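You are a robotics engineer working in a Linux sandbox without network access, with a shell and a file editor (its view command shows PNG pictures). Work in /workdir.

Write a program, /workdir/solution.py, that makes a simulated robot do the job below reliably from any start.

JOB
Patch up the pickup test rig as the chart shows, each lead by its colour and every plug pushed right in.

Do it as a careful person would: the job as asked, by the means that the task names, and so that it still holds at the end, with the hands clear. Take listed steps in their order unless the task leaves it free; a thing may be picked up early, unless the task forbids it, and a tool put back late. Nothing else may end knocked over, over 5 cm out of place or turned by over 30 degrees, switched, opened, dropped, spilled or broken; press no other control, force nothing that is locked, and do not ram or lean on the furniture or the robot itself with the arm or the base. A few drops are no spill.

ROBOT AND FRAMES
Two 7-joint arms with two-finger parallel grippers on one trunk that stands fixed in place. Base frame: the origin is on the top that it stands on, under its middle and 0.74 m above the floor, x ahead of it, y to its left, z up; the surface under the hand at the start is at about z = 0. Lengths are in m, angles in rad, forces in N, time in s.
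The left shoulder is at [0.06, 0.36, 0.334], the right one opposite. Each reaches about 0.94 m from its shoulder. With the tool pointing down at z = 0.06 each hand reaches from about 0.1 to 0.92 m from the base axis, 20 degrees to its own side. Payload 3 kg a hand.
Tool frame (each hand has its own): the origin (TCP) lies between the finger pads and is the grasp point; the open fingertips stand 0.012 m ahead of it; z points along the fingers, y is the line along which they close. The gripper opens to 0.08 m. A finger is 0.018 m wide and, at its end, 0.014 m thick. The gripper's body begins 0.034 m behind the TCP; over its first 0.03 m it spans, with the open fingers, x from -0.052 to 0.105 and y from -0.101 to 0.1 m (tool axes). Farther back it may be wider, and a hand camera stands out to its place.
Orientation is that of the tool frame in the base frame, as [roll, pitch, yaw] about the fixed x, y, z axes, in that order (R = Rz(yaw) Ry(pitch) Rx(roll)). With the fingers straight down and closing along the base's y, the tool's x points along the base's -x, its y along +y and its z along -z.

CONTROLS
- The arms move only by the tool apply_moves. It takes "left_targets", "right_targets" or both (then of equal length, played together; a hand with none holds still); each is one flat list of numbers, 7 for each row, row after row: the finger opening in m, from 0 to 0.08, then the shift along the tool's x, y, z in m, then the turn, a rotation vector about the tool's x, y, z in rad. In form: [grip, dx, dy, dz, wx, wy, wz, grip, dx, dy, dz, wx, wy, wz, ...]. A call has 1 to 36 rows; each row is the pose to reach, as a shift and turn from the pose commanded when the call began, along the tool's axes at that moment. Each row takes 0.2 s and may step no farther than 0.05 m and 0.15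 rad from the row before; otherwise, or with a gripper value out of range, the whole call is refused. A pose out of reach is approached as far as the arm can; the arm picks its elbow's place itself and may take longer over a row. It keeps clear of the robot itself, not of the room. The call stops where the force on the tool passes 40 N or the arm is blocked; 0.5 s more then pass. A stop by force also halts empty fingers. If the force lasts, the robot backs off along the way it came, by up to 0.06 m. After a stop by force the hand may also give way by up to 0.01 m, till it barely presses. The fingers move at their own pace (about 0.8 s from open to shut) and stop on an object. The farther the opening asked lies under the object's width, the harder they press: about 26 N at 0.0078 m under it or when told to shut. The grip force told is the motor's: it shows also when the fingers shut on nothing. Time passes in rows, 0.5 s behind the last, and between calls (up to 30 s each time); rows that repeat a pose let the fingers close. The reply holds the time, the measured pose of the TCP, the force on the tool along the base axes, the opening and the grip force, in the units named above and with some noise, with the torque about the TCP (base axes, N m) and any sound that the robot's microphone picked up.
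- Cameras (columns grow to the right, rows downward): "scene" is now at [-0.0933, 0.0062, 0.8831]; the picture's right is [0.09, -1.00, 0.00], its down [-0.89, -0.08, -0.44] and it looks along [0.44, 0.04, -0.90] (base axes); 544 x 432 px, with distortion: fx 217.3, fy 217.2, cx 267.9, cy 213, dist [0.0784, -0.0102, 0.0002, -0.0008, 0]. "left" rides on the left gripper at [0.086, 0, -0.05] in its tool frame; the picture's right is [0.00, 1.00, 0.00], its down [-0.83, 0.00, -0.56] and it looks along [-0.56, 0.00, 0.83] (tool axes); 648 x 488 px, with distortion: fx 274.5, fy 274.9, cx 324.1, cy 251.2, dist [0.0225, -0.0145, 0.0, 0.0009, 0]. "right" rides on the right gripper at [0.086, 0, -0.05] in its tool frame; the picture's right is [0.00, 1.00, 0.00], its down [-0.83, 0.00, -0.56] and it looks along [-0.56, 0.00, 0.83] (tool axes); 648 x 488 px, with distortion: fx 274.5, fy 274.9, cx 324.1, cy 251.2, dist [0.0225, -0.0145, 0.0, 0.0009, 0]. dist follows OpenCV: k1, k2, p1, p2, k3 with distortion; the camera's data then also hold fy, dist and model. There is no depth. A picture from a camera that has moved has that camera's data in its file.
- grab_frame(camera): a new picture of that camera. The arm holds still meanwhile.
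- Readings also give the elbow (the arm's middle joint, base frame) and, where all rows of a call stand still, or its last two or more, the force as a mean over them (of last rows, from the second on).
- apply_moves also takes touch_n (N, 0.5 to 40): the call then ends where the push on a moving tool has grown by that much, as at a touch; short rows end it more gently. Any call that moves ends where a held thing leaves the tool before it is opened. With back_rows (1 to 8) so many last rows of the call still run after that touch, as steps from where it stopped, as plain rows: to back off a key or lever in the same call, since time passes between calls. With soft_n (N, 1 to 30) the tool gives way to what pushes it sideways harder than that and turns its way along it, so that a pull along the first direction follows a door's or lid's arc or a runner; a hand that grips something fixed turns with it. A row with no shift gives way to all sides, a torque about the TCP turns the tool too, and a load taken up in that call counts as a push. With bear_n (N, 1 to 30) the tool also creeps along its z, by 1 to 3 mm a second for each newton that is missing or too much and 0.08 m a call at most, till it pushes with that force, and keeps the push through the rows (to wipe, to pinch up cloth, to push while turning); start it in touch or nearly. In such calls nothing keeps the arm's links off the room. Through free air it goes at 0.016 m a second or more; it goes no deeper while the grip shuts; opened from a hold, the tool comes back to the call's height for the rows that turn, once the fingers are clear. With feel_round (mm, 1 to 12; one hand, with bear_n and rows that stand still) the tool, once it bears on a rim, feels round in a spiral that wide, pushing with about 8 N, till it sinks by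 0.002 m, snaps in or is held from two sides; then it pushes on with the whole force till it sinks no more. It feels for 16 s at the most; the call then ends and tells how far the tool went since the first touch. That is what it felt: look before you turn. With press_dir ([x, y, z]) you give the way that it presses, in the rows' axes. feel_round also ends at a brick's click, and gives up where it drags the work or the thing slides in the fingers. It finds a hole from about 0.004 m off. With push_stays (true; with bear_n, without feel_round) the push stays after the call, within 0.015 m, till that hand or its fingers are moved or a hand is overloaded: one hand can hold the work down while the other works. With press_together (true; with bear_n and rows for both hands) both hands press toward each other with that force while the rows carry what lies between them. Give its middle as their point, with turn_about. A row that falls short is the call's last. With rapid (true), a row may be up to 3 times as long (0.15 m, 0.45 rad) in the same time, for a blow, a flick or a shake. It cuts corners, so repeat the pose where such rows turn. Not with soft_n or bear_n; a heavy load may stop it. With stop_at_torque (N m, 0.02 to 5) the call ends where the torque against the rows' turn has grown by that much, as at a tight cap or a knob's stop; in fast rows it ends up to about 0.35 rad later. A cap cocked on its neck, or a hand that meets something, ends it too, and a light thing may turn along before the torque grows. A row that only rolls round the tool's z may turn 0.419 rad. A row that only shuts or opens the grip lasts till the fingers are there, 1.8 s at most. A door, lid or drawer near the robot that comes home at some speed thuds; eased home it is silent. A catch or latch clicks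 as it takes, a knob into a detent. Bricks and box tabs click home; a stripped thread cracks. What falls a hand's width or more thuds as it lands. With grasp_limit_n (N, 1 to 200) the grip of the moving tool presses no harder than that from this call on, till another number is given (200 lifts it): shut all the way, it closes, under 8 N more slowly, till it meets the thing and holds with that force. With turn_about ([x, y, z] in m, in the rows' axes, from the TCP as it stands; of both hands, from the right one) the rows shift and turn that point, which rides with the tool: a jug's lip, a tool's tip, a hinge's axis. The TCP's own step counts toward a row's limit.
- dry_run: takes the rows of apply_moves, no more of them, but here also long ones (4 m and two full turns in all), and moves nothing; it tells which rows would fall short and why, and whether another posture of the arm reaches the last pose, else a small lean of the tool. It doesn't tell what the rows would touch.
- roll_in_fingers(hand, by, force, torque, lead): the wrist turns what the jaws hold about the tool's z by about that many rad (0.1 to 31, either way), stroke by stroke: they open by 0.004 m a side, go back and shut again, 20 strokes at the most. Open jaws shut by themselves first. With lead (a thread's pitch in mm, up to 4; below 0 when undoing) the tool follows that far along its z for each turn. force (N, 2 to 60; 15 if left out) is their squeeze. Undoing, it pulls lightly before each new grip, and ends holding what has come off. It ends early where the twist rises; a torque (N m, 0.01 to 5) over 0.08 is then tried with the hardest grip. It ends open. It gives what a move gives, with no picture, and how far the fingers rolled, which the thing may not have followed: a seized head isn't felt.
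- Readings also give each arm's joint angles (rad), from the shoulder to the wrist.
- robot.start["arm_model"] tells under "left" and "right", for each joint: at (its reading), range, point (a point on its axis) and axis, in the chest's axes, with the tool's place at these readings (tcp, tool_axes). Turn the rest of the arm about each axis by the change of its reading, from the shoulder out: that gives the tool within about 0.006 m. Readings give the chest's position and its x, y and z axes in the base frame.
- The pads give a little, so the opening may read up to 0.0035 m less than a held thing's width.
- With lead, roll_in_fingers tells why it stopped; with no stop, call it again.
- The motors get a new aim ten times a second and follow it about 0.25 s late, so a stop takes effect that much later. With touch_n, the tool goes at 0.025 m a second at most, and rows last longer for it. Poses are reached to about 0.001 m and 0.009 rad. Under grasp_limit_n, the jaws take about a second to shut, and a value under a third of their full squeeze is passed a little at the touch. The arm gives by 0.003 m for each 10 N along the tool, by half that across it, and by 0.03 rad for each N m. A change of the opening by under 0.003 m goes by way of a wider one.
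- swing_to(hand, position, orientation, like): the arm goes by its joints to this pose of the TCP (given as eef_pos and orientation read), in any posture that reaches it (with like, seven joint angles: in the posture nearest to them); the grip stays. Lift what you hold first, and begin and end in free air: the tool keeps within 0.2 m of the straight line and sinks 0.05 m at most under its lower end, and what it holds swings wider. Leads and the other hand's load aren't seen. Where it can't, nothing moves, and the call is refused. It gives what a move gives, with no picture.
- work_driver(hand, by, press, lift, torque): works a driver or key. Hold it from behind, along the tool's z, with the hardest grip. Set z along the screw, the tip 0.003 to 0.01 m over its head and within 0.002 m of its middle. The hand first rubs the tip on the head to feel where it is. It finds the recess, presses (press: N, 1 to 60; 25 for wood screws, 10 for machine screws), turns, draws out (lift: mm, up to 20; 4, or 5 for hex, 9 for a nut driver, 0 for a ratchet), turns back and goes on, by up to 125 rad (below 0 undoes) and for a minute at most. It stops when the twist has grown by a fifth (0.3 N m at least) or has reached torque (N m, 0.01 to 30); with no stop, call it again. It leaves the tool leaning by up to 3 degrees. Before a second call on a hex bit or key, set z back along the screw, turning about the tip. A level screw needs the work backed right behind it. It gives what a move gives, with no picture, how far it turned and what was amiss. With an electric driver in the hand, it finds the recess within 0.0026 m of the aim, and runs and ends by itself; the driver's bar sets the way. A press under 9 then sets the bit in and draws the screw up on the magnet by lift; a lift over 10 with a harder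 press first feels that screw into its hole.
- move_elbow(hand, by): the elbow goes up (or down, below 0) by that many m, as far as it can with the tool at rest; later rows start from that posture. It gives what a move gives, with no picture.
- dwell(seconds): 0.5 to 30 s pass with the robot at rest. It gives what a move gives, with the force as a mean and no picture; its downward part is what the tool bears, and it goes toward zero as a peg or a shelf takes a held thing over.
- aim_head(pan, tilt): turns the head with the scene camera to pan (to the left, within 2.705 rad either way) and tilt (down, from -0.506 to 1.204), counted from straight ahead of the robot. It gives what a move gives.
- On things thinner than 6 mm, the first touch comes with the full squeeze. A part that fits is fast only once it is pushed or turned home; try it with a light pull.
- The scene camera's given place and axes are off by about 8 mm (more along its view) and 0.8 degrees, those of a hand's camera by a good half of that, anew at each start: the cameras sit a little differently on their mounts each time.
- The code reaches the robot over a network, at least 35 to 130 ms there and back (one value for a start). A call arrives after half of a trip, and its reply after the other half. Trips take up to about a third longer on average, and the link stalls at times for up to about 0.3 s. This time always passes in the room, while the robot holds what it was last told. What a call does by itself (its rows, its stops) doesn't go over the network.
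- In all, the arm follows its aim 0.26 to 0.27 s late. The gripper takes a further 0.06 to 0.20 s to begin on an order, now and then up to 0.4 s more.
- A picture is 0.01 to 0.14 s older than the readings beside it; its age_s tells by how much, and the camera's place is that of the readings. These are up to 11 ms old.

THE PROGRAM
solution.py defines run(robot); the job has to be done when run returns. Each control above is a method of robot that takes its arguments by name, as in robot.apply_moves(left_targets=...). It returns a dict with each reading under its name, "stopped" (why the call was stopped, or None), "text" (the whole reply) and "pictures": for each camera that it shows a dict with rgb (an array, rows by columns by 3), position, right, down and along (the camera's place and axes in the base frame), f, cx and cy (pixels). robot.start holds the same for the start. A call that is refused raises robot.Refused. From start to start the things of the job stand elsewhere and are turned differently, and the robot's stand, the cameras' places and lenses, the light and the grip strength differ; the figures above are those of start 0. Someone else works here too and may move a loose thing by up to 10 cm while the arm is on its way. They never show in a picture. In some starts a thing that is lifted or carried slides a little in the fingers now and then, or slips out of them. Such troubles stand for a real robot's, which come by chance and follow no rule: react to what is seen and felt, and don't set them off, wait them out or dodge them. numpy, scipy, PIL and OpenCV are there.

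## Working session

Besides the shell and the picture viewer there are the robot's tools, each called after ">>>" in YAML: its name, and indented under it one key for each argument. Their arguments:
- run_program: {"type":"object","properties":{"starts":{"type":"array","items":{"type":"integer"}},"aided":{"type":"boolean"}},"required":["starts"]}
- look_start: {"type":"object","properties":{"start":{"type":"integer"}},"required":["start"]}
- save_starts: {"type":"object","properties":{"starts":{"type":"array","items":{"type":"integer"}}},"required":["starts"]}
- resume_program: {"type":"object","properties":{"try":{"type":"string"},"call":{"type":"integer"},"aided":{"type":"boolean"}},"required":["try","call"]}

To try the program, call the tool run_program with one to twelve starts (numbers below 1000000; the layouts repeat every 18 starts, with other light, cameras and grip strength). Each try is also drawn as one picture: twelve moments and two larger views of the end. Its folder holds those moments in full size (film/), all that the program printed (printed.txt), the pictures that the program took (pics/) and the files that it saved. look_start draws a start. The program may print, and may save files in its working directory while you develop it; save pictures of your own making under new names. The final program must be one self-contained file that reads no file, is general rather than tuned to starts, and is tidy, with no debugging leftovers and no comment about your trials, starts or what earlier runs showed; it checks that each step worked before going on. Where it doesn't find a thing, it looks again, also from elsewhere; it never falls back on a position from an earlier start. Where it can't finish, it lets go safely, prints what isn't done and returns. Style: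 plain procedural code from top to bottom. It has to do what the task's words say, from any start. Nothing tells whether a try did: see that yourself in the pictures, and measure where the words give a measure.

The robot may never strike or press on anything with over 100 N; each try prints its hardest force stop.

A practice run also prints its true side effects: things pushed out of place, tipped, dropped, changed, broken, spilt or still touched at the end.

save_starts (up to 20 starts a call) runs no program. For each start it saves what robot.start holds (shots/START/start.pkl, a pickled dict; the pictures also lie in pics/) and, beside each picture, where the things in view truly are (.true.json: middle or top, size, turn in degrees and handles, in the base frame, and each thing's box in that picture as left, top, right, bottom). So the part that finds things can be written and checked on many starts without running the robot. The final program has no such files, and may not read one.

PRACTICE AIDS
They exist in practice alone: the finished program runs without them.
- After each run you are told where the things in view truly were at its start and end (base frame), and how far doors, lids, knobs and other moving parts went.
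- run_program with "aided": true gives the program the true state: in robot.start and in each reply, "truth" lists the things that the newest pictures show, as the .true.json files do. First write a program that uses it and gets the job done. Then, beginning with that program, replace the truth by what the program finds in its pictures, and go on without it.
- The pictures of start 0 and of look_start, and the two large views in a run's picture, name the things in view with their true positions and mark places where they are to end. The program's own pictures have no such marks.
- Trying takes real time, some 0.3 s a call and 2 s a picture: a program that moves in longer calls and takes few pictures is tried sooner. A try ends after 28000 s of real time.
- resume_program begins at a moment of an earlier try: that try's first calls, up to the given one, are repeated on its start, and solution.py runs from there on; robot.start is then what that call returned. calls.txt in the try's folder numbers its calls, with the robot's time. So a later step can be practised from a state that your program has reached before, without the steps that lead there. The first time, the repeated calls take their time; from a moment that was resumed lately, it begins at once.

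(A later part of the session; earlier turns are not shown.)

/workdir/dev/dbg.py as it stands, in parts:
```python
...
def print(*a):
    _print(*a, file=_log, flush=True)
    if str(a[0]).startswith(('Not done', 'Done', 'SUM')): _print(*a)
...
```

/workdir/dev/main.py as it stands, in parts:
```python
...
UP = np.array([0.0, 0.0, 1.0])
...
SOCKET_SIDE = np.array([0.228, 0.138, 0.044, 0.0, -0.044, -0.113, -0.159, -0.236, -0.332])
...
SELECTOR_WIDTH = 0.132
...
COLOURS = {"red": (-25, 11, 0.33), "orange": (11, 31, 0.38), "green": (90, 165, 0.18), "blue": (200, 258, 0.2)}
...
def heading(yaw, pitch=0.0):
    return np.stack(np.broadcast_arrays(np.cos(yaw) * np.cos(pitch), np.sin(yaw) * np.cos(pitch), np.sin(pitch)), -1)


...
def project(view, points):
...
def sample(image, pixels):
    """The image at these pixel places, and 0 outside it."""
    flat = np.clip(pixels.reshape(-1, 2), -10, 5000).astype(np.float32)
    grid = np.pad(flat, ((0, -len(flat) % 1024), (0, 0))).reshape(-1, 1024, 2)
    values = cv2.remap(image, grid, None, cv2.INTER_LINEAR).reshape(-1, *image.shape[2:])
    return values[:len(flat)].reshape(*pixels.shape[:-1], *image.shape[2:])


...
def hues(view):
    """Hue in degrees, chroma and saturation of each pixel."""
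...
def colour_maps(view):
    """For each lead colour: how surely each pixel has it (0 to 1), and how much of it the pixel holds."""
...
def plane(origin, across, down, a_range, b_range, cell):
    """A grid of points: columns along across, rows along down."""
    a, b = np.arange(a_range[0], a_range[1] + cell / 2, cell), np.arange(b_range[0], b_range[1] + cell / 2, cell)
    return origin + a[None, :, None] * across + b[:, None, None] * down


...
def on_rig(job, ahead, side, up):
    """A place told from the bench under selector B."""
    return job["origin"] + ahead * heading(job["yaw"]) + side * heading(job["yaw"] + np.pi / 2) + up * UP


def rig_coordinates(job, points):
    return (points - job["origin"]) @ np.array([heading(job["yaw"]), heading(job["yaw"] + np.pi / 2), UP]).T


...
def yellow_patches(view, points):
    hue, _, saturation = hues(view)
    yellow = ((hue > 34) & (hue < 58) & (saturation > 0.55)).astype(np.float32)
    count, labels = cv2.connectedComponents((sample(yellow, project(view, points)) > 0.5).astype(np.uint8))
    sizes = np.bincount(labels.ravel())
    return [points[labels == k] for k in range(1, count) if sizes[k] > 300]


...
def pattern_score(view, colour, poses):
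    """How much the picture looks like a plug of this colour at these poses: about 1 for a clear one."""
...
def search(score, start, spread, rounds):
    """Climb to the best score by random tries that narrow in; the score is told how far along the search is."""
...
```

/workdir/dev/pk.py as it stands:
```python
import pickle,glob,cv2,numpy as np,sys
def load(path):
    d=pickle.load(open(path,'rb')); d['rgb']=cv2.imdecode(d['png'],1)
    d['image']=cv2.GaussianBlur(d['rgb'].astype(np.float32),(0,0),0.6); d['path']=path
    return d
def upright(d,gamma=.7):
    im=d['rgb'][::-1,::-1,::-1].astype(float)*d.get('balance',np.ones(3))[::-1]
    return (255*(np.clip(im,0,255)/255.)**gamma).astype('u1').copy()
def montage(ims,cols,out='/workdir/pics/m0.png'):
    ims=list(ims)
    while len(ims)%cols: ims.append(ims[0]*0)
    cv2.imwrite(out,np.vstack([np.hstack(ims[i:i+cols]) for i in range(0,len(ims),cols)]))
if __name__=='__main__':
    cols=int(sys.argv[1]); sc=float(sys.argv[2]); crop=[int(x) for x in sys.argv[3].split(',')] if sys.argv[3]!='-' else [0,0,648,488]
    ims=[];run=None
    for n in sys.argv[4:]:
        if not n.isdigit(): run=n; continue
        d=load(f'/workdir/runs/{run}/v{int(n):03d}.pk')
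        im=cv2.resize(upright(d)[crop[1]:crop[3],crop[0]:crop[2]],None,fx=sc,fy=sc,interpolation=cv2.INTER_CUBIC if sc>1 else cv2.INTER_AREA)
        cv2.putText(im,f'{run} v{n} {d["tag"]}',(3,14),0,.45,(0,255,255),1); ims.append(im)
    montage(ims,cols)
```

```bash
cd /workdir && show(){ awk -v a=$2 -v b=$3 '/^    #/{n=substr($1,2)+0} n>=a&&n<=b' runs/$1/log.txt | cut -c1-220; }; echo S10; show 010_start10 90 103; echo S6; show 010_start6 31 52; grep -n "stopped in row" runs/010_start15/log.txt | grep -v TOUCH | cut -c1-420; grep -h -o "'stops[^]]*" runs/010_start*/log.txt | sort | uniq -c | sort -rn | head -5; sed -n 40,46p runs/010_start15/calls.txt | cut -c1-600
```

```text
S10
    #90 136.7 l n8 [0.3885, 0.4299, 0.291] F [0.0, 1.1, -0.1] g 0.08 q [-0.6 -0.4  0.4  2.5  0.   1.4 -0.3]    
    view v020 survey
    #92 138.2 swing [0.3885, 0.43, 0.2911] [-0.182, -0.354, 0.01, 2.51, -0.07, 1.379, -0.148] None
spot_plugs o(0.348 0.379 52 s1.04) g(0.389 0.196 -15 s1.01) g(0.375 0.151 -15 s1.00) b(0.386 0.573 0 s0.99) r(0.398 0.712 67 s0.99) b(0.384 0.528 0 s0.98) [1.8s]
survey o(0.348 0.379 52 s1.04) g(0.389 0.196 -15 s1.01) g(0.375 0.151 -15 s1.00) b(0.386 0.573 0 s0.99) r(0.398 0.712 67 s0.99) b(0.384 0.528 0 s0.98) [1.9s]
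next_step blue (0.3843 0.5278 0.0067 y0 p0.0) > 1 landing 0.008000000000000007 [0.1s]
    #93 142.1 l n7 [0.4241, 0.484, 0.1161] F [-0.5, -0.2, 0.0] g 0.08 q [-0.2  0.1 -0.1  2.5 -0.1  0.9 -0.2]    
    view v021 examine
    #95 143.8 l n5 [0.4248, 0.5742, 0.1161] F [1.3, 0.5, -0.2] g 0.08 q [-0.3  0.2 -0.1  2.4 -0.2  0.9 -0.3]    
    view v022 examine
fit_plug (0.3845 0.5271 0.0067 y-1 p0.1) [0.74 0.77] centre [0.398  0.5268 0.0067] true [([0.399, 0.573, 0.007], -1.0, 90), ([0.398, 0.527, 0.007], -1.0, 90)] [0.1s]
examine [1.0, 1.0] [0.7s]
plan_grasps ['0.0'] [1.0s]
reachable_grasp cost 0.00 [0.3796 0.5272 0.0139] yaw -1 lean 0.12 open 0.029 [0.0s]
    #98 147.7 l n7 [0.379, 0.5264, 0.0638] F [1.0, -0.1, 0.5] g 0.0294 q [-0.4  0.2  0.1  2.8  0.8  0.  -1.2]    
    view v023 pick
pick None [0.4s]
    #100 149.1 l n2 [0.3751, 0.5272, 0.0937] F [-0.6, -0.4, 1.3] g 0.0294 q [-0.3  0.  -0.1  2.9  0.5  0.1 -0.9]    
    #101 149.8 l n1 [0.3754, 0.5286, 0.1202] F [-0.2, 0.6, 0.3] g 0.0294 q [-0.3 -0.1 -0.2  2.9  0.2  0.2 -0.7]    
    #102 151.8 l n7 [0.3852, 0.4322, 0.2889] F [-0.8, 0.5, -0.2] g 0.0798 q [-0.3 -0.4  0.1  2.5 -0.   1.4 -0.2]    
    view v024 survey
spot_plugs o(0.348 0.379 52 s1.05) g(0.375 0.151 -15 s1.01) r(0.398 0.712 67 s1.00) g(0.390 0.195 -15 s0.99) b(0.386 0.573 0 s0.98) b(0.384 0.528 0 s0.97) [1.8s]
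survey o(0.348 0.379 52 s1.05) g(0.375 0.151 -15 s1.01) r(0.398 0.712 67 s1.00) g(0.390 0.195 -15 s0.99) b(0.386 0.573 0 s0.98) b(0.384 0.528 0 s0.87) [1.9s]
next_step blue (0.3859 0.5728 0.0067 y0 p0.0) > 1 landing 0.008000000000000007 [0.2s]
S6
    #31 34.5 l n10 [0.3375, 0.0324, 0.2912] F [-0.2, -0.9, 0.0] g 0.0801 q [ 1.1 -0.1 -0.3  2.3  0.2  1.3  0.7]    
    view v010 survey
spot_plugs g(0.331 -0.248 30 s1.03) r(0.277 -0.140 -38 s1.02) g(0.352 -0.290 30 s1.02) r(0.319 -0.078 -22 s1.01) b(0.321 0.174 0 s1.01) b(0.321 0.127 0 s1.00) o(0.354 -0.032 0 s0.97) o(0.355 0.027 7 s0.97) [2.3s]
survey g(0.331 -0.248 30 s1.03) r(0.277 -0.140 -38 s1.02) g(0.352 -0.290 30 s1.02) r(0.319 -0.078 -22 s1.01) b(0.321 0.174 0 s1.01) b(0.321 0.127 0 s1.00) o(0.354 -0.032 0 s0.97) o(0.355 0.027 7 s0.97) [2.4s]
next_step red (0.3192 -0.0783 0.0068 y-22 p0.0) > 0 landing 0.328 [0.3s]
    #33 39.1 l n7 [0.3773, -0.0366, 0.1147] F [0.0, -0.1, 0.1] g 0.0801 q [ 1.1  0.4 -0.3  2.1  0.5  1.   0.5]    
    view v011 examine
    #35 40.8 l n5 [0.3421, -0.1202, 0.1149] F [-0.4, -0.6, 0.3] g 0.0801 q [ 1.2  0.5 -0.2  2.   0.5  1.   0.6]    
    view v012 examine
fit_plug (0.3198 -0.0776 0.0077 y-22 p-0.1) [0.8 0.8] centre [ 0.3324 -0.0826  0.0076] true [([0.332, -0.083, 0.007], -22.0, 88), ([0.288, -0.148, 0.007], -38.0, 90)] [0.1s]
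examine [1.0, 0.99] [0.8s]
plan_grasps ['0.0'] [1.0s]
reachable_grasp cost 0.00 [ 0.3153 -0.0758  0.014 ] yaw -22 lean 0.12 open 0.029 [0.0s]
    #38 44.8 l n8 [0.3152, -0.0759, 0.0636] F [0.1, -0.9, 0.8] g 0.0292 q [ 1.4  0.4 -0.3  2.4  0.2  0.3  0.6]    
    view v013 pick
    #40 46.2 l n2 [0.3159, -0.0761, 0.0438] F [0.4, -0.2, 0.4] g 0.0292 q [ 1.4  0.5 -0.3  2.4  0.2  0.2  0.6]    
    #41 48.0 l n6 [0.3156, -0.0755, 0.0136] F [0.4, -0.2, 0.3] g 0.0292 q [ 1.3  0.5 -0.2  2.4  0.2  0.2  0.6] 5   
    #42 49.1 l n1 [0.3157, -0.0754, 0.0136] F [0.5, 0.8, -0.5] g 0.0121 q [ 1.3  0.5 -0.2  2.4  0.2  0.2  0.6]    
pick (0.0039 0.0000 -0.0065 y0 p-6.9) [0.4s]
    #43 50.9 l n5 [0.3157, -0.0756, 0.0851] F [0.4, -0.6, -1.4] g 0.0121 q [ 1.4  0.3 -0.3  2.4  0.1  0.3  0.6]    
    #44 56.0 l n22 [0.3192, 0.1207, 0.4099] F [0.1, -0.9, 0.1] g 0.0121 q [ 1.3 -0.7 -0.4  2.5 -0.3  1.4  1. ]    
    #45 58.4 l n9 [0.3245, 0.3409, 0.4106] F [0.9, 0.6, 0.1] g 0.0117 q [ 1.  -1.2 -0.6  2.6 -0.5  1.7  0.7]    
    #46 60.4 l n7 [0.4054, 0.3406, 0.3956] F [-0.2, 0.1, -0.3] g 0.0117 q [ 1.1 -1.  -0.8  2.5 -0.6  1.5  0.7]    
    #47 61.8 l n4 [0.405, 0.3405, 0.3396] F [-0.3, -0.4, -0.1] g 0.0117 q [ 1.1 -1.  -0.9  2.6 -0.7  1.4  0.7]    
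    #48 64.2 l n9 [0.3025, 0.3404, 0.2188] F [0.1, 0.2, -0.4] g 0.0117 q [ 1.  -1.5 -1.1  3.  -1.1  1.6  0.9]    ["left hand out of reach, approached as far as the arm can:row 9 (row 9: the arm would meet the robot's bod
    #49 64.9 l n7 [0.3026, 0.3404, 0.219] F [0.1, 0.1, -0.4] g 0.0117 q [ 1.  -1.5 -1.1  3.  -1.1  1.6  0.9]    ["left hand out of reach, approached as far as the arm can:row 1 (row 1: the arm would meet the robot's body
carry True [0.1s]
    #50 67.3 l n9 [0.3051, 0.2409, 0.0856] F [0.6, -0.7, -0.7] g 0.0117 q [ 1.8 -1.  -1.7  2.8 -1.   1.2  1.1]    
    view v014 measure_hold
measure_hold (0.0039 0.0007 -0.0049 y0 p-5.6) [0.4s]
    #52 71.6 l n7 [0.357, 0.2393, 0.0339] F [1.1, -0.2, 0.1] g 0.0117 q [ 0.9  0.3 -0.2  2.8  1.5  0.  -0.8]    
49:    #43 50.9 l n6 [0.3715, 0.1772, 0.0133] F [-0.6, -0.3, 0.1] g 0.0291 q [ 0.8  0.4 -0.4  2.7 -1.1 -0.1  1.5] 5 stopped in row 6 (left hand): the force on the tool passed its limit a  ['stops so far:1, the hardest at 40 N']
428:    #310 483.7 l n6 [0.4244, 0.1943, 0.0135] F [-0.1, 0.3, 0.0] g 0.0437 q [ 0.6  0.4 -0.2  2.7 -0.1 -0.1  0.6] 5 stopped in row 6 (left hand): the force on the tool passed its limit a  ['stops so far:2, the hardest at 40 N']
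517:    #371 587.0 l n6 [0.4251, 0.2015, 0.0134] F [1.0, 0.3, 0.4] g 0.0439 q [ 0.5  0.4 -0.1  2.7  0.1 -0.1  0.3] 5 stopped in row 6 (left hand): the force on the tool passed its limit a  ['stops so far:3, the hardest at 40 N']
537:    #387 617.1 l n6 [0.3095, 0.2458, 0.0124] F [0.7, -0.5, -0.4] g 0.0176 q [-1.6 -0.5  2.4  2.8  1.7  0.3 -0.8] 5 stopped in row 6 (left hand): the force on the tool passed its limit a  ['stops so far:4, the hardest at 40 N']
    269 'stops so far:1, the hardest at 40 N'
    169 'stops so far:1, the hardest at 52 N'
    152 'stops so far:3, the hardest at 46 N'
    102 'stops so far:9, the hardest at 59 N'
     39 'stops so far:2, the hardest at 40 N'
40 47.3 s apply_moves
41 47.4 s grab_frame
42 48.8 s apply_moves
43 50.9 s apply_moves
44 52.2 s apply_moves
45 53.8 s apply_moves
46 57.9 s apply_moves
```

```bash
cd /workdir && sed -n 1,40p runs/010_start15/log.txt | grep -v "^    #" | cut -c1-200; cat > dev/t12.py <<'E'
import sys; sys.path.insert(0,'/workdir/dev')
from held import *
v=load('/workdir/runs/010_start10/v023.pk'); pose=np.array([0.3845,0.5271,0.0067,np.radians(-1),0])
again = search(lambda poses, _: pattern_score(v, 'blue', poses), pose, (0.003, 0.003, 1e-5, 0.06, 1e-5), 5)
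print(again, pattern_score(v,'blue',again), pattern_score(v,'blue',pose))
for dx in np.arange(-6,7,1.): print(dx, pattern_score(v,'blue',pose+[dx/1000,0,0,0,0]).round(2),end='; ')
E
python dev/t12.py; python dev/pk.py 3 0.8 - 010_start10 23 010_start15 9 10 11 010_start3 51 010_start6 91
```

```text
    view v001 
    view v002 calibrate
adjust n 6 fix [ 0.004  -0.7177  0.8593 -0.542  -2.8768 -2.3468] med 0.04 max 0.07 origin [0.4759 0.0598 0.0005] yaw -0.0032 [0.4s]
    view v003 calibrate
    view v004 calibrate
    view v005 calibrate
    view v006 calibrate
    view v007 calibrate
    view v008 calibrate
adjust n 30 fix [ 2.1008 -3.1837  0.959   3.1965 -2.1738 -0.3493] med 0.25 max 0.47 origin [ 0.4748  0.0617 -0.0005] yaw 0.0001 [0.6s]
adjust n 30 fix [ 2.0261 -3.3255  1.0437  3.6105 -2.2942 -0.2485] med 0.23 max 0.49 origin [ 0.4748  0.0616 -0.0006] yaw 0.0005 [0.4s]
calibrate True dev [[-0.0, 0.0001, 0.0001, -0.0001, -0.0001, -0.0, -0.0003, 0.0005, -0.0001], [0.0001, 0.0001, 0.0001, 0.0, 0.0001, -0.0, 0.0001, -0.0004, -0.0001], [-0.0, -0.0002, -0.0001, 0.0001, -0
    view v009 
wires_on_chart None [0.2s]
    view v010 
wires_on_chart None [0.2s]
    view v011 
wires_on_chart {'red': [0, 2], 'orange': [6, 7], 'green': [4, 5], 'blue': [1, 3]} [0.2s]
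    view v012 survey
spot_plugs r(0.348 -0.082 -15 s1.01) r(0.359 -0.047 -15 s1.01) g(0.384 -0.185 7 s1.01) g(0.392 -0.230 7 s1.00) b(0.377 0.178 0 s0.99) b(0.375 0.224 0 s0.98) o(0.362 0.080 22 s0.85) o(0.389 0.037 30 s0
survey r(0.348 -0.082 -15 s1.01) r(0.359 -0.047 -15 s1.01) g(0.384 -0.185 7 s1.01) g(0.392 -0.230 7 s1.00) b(0.377 0.178 0 s0.99) b(0.375 0.224 0 s0.98) o(0.362 0.080 22 s0.85) o(0.389 0.037 30 s0.77)
next_step blue (0.3767 0.1776 0.0059 y0 p0.0) > 1 landing 0.06300000000000001 [0.2s]
    view v013 examine
[ 0.3888  0.5265  0.0067  0.0224 -0.    ] 0.98378146 0.8495288
-6.0 0.44; -5.0 0.47; -4.0 0.49; -3.0 0.64; -2.0 0.72; -1.0 0.76; 0.0 0.85; 1.0 0.92; 2.0 0.94; 3.0 0.93; 4.0 0.95; 5.0 0.94; 6.0 0.86; 
```

View /workdir/pics/m0.png

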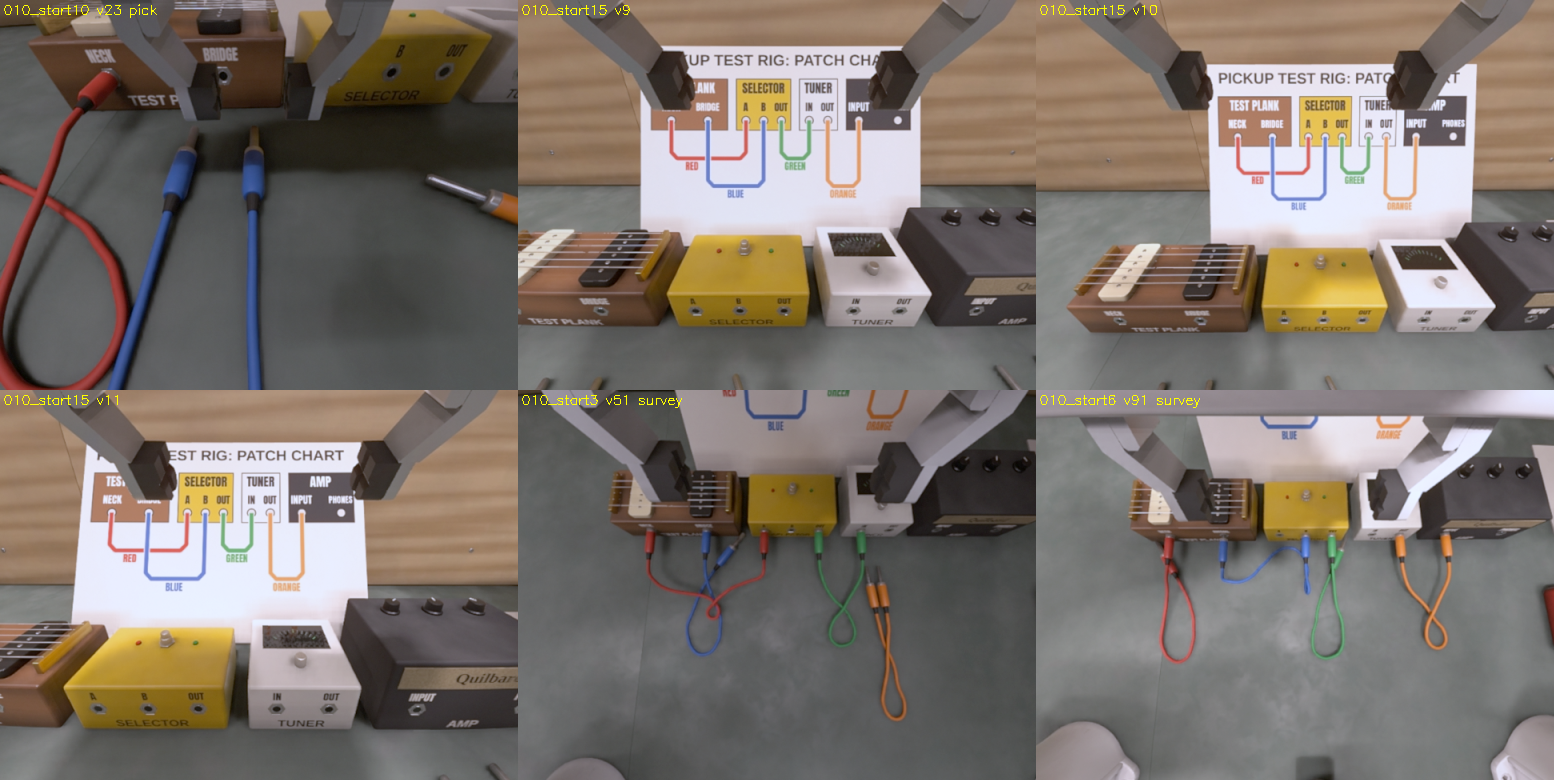

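```bash
cd /workdir && cat > dev/t13.py <<'E'
import sys; sys.path.insert(0,'/workdir/dev')
from held import *
import os
for run in sorted(os.listdir('/workdir/runs')):
    if not os.path.exists(f'/workdir/runs/{run}/v010.pk'): continue
    v=load(f'/workdir/runs/{run}/v009.pk'); job=v['job']
    side = heading(job["yaw"] + np.pi / 2)
    patches = yellow_patches(v, plane(on_rig(job, 0.2, 0, 0), side, UP, (-0.4, 0.4), (0.05, 0.4), 0.001))
    if not patches: print(run,'no patch'); continue
    box = rig_coordinates(job, max(patches, key=len))
    bottom = np.percentile(box[:, 2], 0.5)
    right, left = np.percentile(box[box[:, 2] < bottom + 0.025, 1], [0.5, 99.5])
    scale = (left - right) / SELECTOR_WIDTH
    strip = plane(on_rig(job, 0.2, (left + right) / 2, bottom), side * scale, UP * scale,(-0.36, 0.26), (-0.028, -0.012), 0.001)
    h,c,s=hues(v); px=project(v,strip); xs=np.linspace(-.36,.26,strip.shape[1])
    out=f'{run:12s} bal {v["balance"].round(2)} chart '
    for k in (0,1,4,6,7):
        m=np.abs(xs-SOCKET_SIDE[k])<.02; cc=np.median(sample(c,px),0)*m; i=cc.argmax()
        out+=f' {np.median(sample(h,px)[:,i]):4.0f}/{np.median(sample(s,px)[:,i]):.2f}'
    v=load(f'/workdir/runs/{run}/v001.pk'); v['balance']=job['balance'][job['hand']]; h,c,s=hues(v); out+='  plugs'
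    for col in COLOURS:
        ts=[t for t in v['truth'] if t['name']==col+' jack plug']
        if not ts: continue
        t=ts[0]; p=np.array(t['centre'])-0.0135*heading(np.radians(t['yaw']-90)); q=project(v,p).round().astype(int)
        w=(slice(q[1]-5,q[1]+6),slice(q[0]-5,q[0]+6)); m=c[w]>0.7*c[w].max()
        out+=f' {np.median(h[w][m]):4.0f}/{np.median(s[w][m]):.2f}'
    print(out)
E
python dev/t13.py
```

```text
007_start0   bal [0.89 0.95 1.2 ] chart     2/0.62  228/0.47  125/0.37   20/0.62   21/0.61  plugs    1/0.64   20/0.61  131/0.42  227/0.52
007_start1   bal [0.89 0.96 1.21] chart     2/0.62  228/0.47  127/0.38   21/0.61   21/0.62  plugs    2/0.65   22/0.65  133/0.37  226/0.53
008_start10  bal [0.87 0.94 1.27] chart     3/0.62  228/0.49  125/0.38   22/0.63   20/0.62  plugs    1/0.63   21/0.62  134/0.43  227/0.54
008_start15  bal [0.89 0.95 1.22] chart     2/0.61  229/0.49  124/0.37   22/0.52   22/0.52  plugs    2/0.66   21/0.52  132/0.42  227/0.52
008_start16  bal [0.88 0.96 1.22] chart     2/0.63  227/0.52  128/0.40   22/0.63   22/0.65  plugs    1/0.62   22/0.57  133/0.38  227/0.50
008_start2   bal [0.87 0.95 1.24] chart     3/0.65  227/0.52  126/0.42   22/0.65   22/0.65  plugs    2/0.65   23/0.65  132/0.39  227/0.52
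008_start3   bal [0.89 0.96 1.21] chart     3/0.63  228/0.48  125/0.39   21/0.62   21/0.62  plugs    1/0.62   21/0.61  132/0.37  227/0.51
008_start6   bal [0.88 0.97 1.21] chart     2/0.60  228/0.49  128/0.39   27/0.50   27/0.50  plugs    1/0.61   23/0.52  134/0.37  227/0.50
009_start1   bal [0.89 0.96 1.21] chart     2/0.61  228/0.47  127/0.38   21/0.61   21/0.62  plugs    1/0.64   22/0.66  133/0.36  226/0.54
009_start15  bal [0.88 0.95 1.22] chart     2/0.62  229/0.49  125/0.38   22/0.52   22/0.51  plugs    2/0.66   21/0.51  131/0.42  226/0.53
009_start6   bal [0.88 0.97 1.21] chart     2/0.61  228/0.50  126/0.38   27/0.49   27/0.51  plugs    1/0.61   23/0.52  134/0.36  227/0.50
010_start0   bal [0.89 0.95 1.2 ] chart     2/0.61  229/0.47  125/0.39   21/0.62   21/0.62  plugs    1/0.62   20/0.61  131/0.43  227/0.52
010_start10  bal [0.86 0.95 1.27] chart     3/0.62  228/0.49  124/0.38   21/0.62   21/0.62  plugs    1/0.63   21/0.62  135/0.42  227/0.55
010_start15  bal [0.89 0.95 1.22] chart     2/0.57  229/0.50  124/0.36   22/0.52   22/0.47  plugs    1/0.64   21/0.51  132/0.40  227/0.52
010_start16  bal [0.87 0.97 1.22] chart     2/0.66  227/0.52  128/0.41   22/0.65   22/0.65  plugs    1/0.63   21/0.59  133/0.46  228/0.50
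010_start3   bal [0.89 0.96 1.21] chart     3/0.63  228/0.48  126/0.39   21/0.62   21/0.62  plugs    1/0.63   21/0.60  132/0.37  227/0.51
010_start6   bal [0.9  0.96 1.19] chart     1/0.60  228/0.50  128/0.39   22/0.53   22/0.53  plugs    1/0.65   22/0.55  133/0.39  226/0.54
```

```bash
cd /workdir && cat > dev/t14.py <<'E'
import sys; sys.path.insert(0,'/workdir/dev')
from held import *
ims=[]
for run,n in (('010_start15',9),('010_start15',10),('010_start15',11),('008_start6',9)):
    view=v=load(f'/workdir/runs/{run}/v{n:03d}.pk'); job=v['job']
    side = heading(job["yaw"] + np.pi / 2)
    patches = yellow_patches(v, plane(on_rig(job, 0.2, 0, 0), side, UP, (-0.4, 0.4), (0.05, 0.4), 0.001))
    box = rig_coordinates(job, max(patches, key=len))
    bottom = np.percentile(box[:, 2], 0.5)
    right, left = np.percentile(box[box[:, 2] < bottom + 0.025, 1], [0.5, 99.5])
    scale = (left - right) / SELECTOR_WIDTH
    print([len(p) for p in patches],bottom,right,left,scale)
    strip = plane(on_rig(job, 0.2, (left + right) / 2, bottom), side * scale, UP * scale,(-0.36, 0.26), (-0.028, -0.012), 0.001)
    nearness = np.abs(np.linspace(-0.36, 0.26, strip.shape[1])[:, None] - SOCKET_SIDE) < 0.02
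    for colour, sure in colour_maps(view)[0].items():
        print(colour,(np.median(sample(sure, project(view, strip)), 0) @ nearness).round(1))
    h,c,s=hues(v)
    ims.append(np.hstack([upright(v)[100:300,120:560],cv2.cvtColor((v['sure']['orange'][::-1,::-1]*255).astype('u1'),8)[100:300,120:560],cv2.cvtColor((s[::-1,::-1].clip(0,1)*255).astype('u1'),8)[100:300,120:560]]))
montage(ims,1)
E
python dev/t14.py
```

```text
[3087] 0.1600000000000001 -0.05399999999999969 0.02000000000000037 0.5606060606060611
red [3.2 0.  8.7 0.  0.  0.  0.  0.  0. ]
orange [0.  0.  0.  0.  0.  0.  8.1 2.2 0. ]
green [0.  0.  0.  0.  9.  9.8 0.  0.  0. ]
blue [ 0.  12.3  0.  13.7  0.   0.   0.   0.   0. ]
[3391] 0.1610000000000001 -0.052999999999999686 0.022000000000000377 0.5681818181818187
red [9.  0.  9.8 0.  0.  0.  0.  0.  0. ]
orange [0.  0.  0.  0.  0.  0.  6.7 2.5 0. ]
green [0.  0.  0.  0.  9.3 9.  0.  0.  0. ]
blue [ 0.  13.6  0.  13.6  0.   0.   0.   0.   0. ]
[2920] 0.15900000000000009 -0.05599999999999969 0.019000000000000374 0.5681818181818187
red [ 3.3  0.  10.1  0.   0.   0.   0.   0.   0. ]
orange [0.  0.  0.  0.  0.  0.  7.5 6.4 0. ]
green [0.  0.  0.  0.  8.7 9.1 0.  0.  0. ]
blue [ 0.  11.2  0.  13.8  0.   0.   0.   0.   0. ]
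[3207] 0.15900000000000009 -0.0539999999999997 0.021000000000000362 0.5681818181818187
red [5.  0.  8.8 0.  0.  0.  0.  0.  0. ]
orange [0.  0.  0.  0.  0.  0.  6.5 5.2 0. ]
green [ 0.   0.   0.   0.  10.1  9.1  0.   0.   0. ]
blue [ 0.  13.4  0.  14.4  0.   0.   0.   0.   0. ]
```

View /workdir/pics/m0.png

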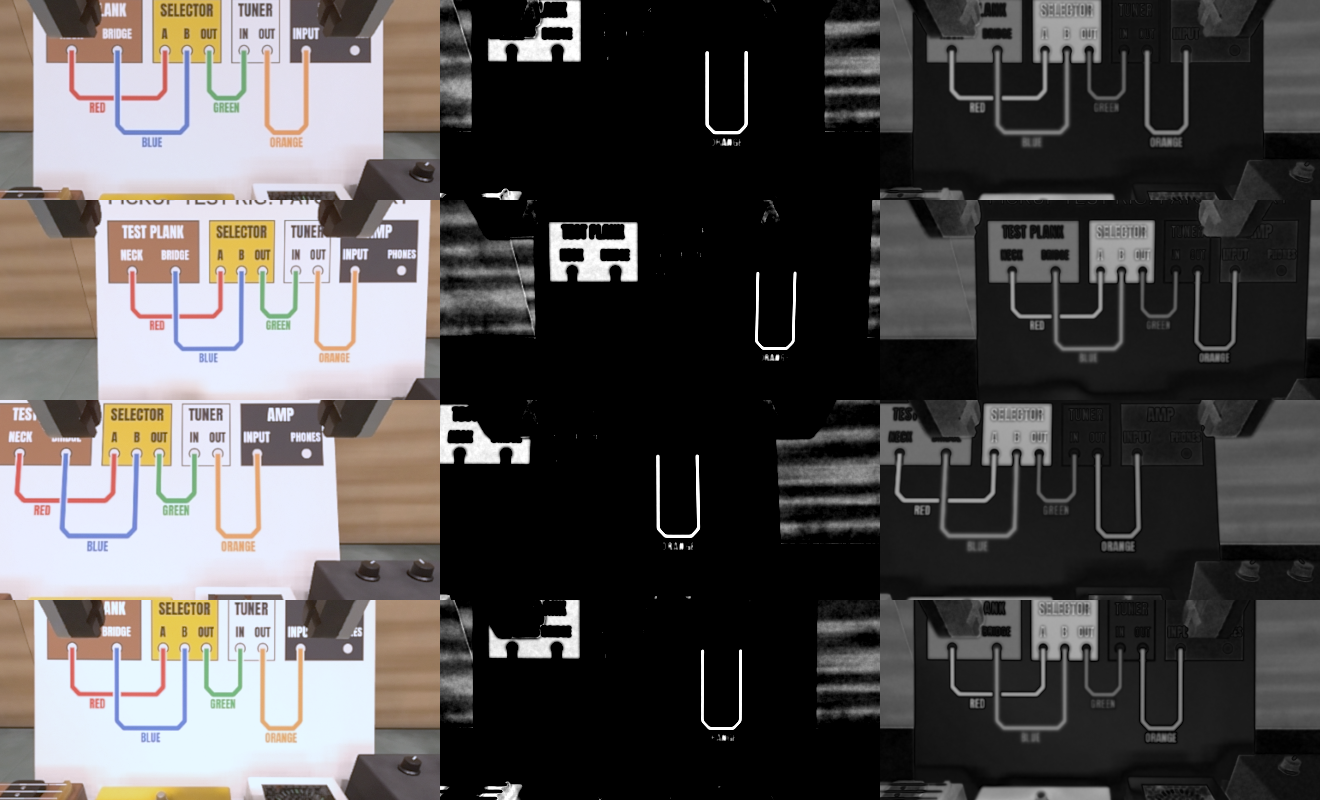

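```bash
cd /workdir && cat > dev/t14.py <<'E'
import sys; sys.path.insert(0,'/workdir/dev')
from held import *
from scipy import ndimage
for run,n in (('010_start15',9),('010_start15',10),('010_start15',11),('008_start6',9),('010_start0',9),('010_start3',9),('010_start10',9),('010_start16',9)):
    view=v=load(f'/workdir/runs/{run}/v{n:03d}.pk'); job=v['job']
    side = heading(job["yaw"] + np.pi / 2)
    patches = yellow_patches(v, plane(on_rig(job, 0.2, 0, 0), side, UP, (-0.4, 0.4), (0.05, 0.4), 0.001))
    box = rig_coordinates(job, max(patches, key=len))
    bottom = np.percentile(box[:, 2], 0.5)
    right, left = np.percentile(box[box[:, 2] < bottom + 0.025, 1], [0.5, 99.5])
    scale = (left - right) / SELECTOR_WIDTH
    strip = plane(on_rig(job, 0.2, (left + right) / 2, bottom), side * scale, UP * scale,(-0.42, 0.32), (-0.028, -0.012), 0.001)
    xs=np.linspace(-.42,.32,strip.shape[1]); out=[]
    for colour, sure in colour_maps(view)[0].items():
        p=np.median(sample(sure, project(view, strip)), 0); lab,c=ndimage.label(p>.5)
        out+=[(round(xs[lab==k].mean(),3),colour[0],(lab==k).sum()) for k in range(1,c+1)]
    print(run,n,round(scale,3),' '.join(f'{c}{x}/{w}' for x,c,w in sorted(out)[::-1]))
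print(SOCKET_SIDE)
E
python dev/t14.py
```

```text
010_start15 9 0.561 r0.251/10 b0.152/14 r0.049/9 b0.001/13 g-0.047/9 g-0.123/10 o-0.172/8 o-0.258/8
010_start15 10 0.568 r0.243/9 b0.147/14 r0.045/11 b-0.002/13 g-0.049/10 g-0.125/9 o-0.174/6 o-0.256/6
010_start15 11 0.568 r0.25/9 b0.153/13 r0.052/10 b0.005/14 g-0.043/8 g-0.118/9 o-0.167/8 o-0.251/7
008_start6 9 0.568 r0.248/8 b0.15/13 r0.049/9 b0.001/14 g-0.046/10 g-0.121/9 o-0.17/7 o-0.254/6
010_start0 9 0.576 r0.244/10 b0.149/10 r0.048/10 b0.001/10 g-0.046/8 g-0.12/9 o-0.168/10 o-0.251/9
010_start3 9 0.576 r0.244/9 b0.148/11 r0.048/10 b0.001/10 g-0.046/9 g-0.119/9 o-0.168/10 o-0.25/10
010_start10 9 0.576 r0.245/10 b0.149/11 r0.049/10 b0.002/11 g-0.045/8 g-0.12/8 o-0.168/9 o-0.25/9
010_start16 9 0.583 r0.242/10 b0.148/10 r0.048/10 b0.002/11 g-0.044/8 g-0.117/9 o-0.165/10 o-0.246/10
[ 0.228  0.138  0.044  0.    -0.044 -0.113 -0.159 -0.236 -0.332]
```

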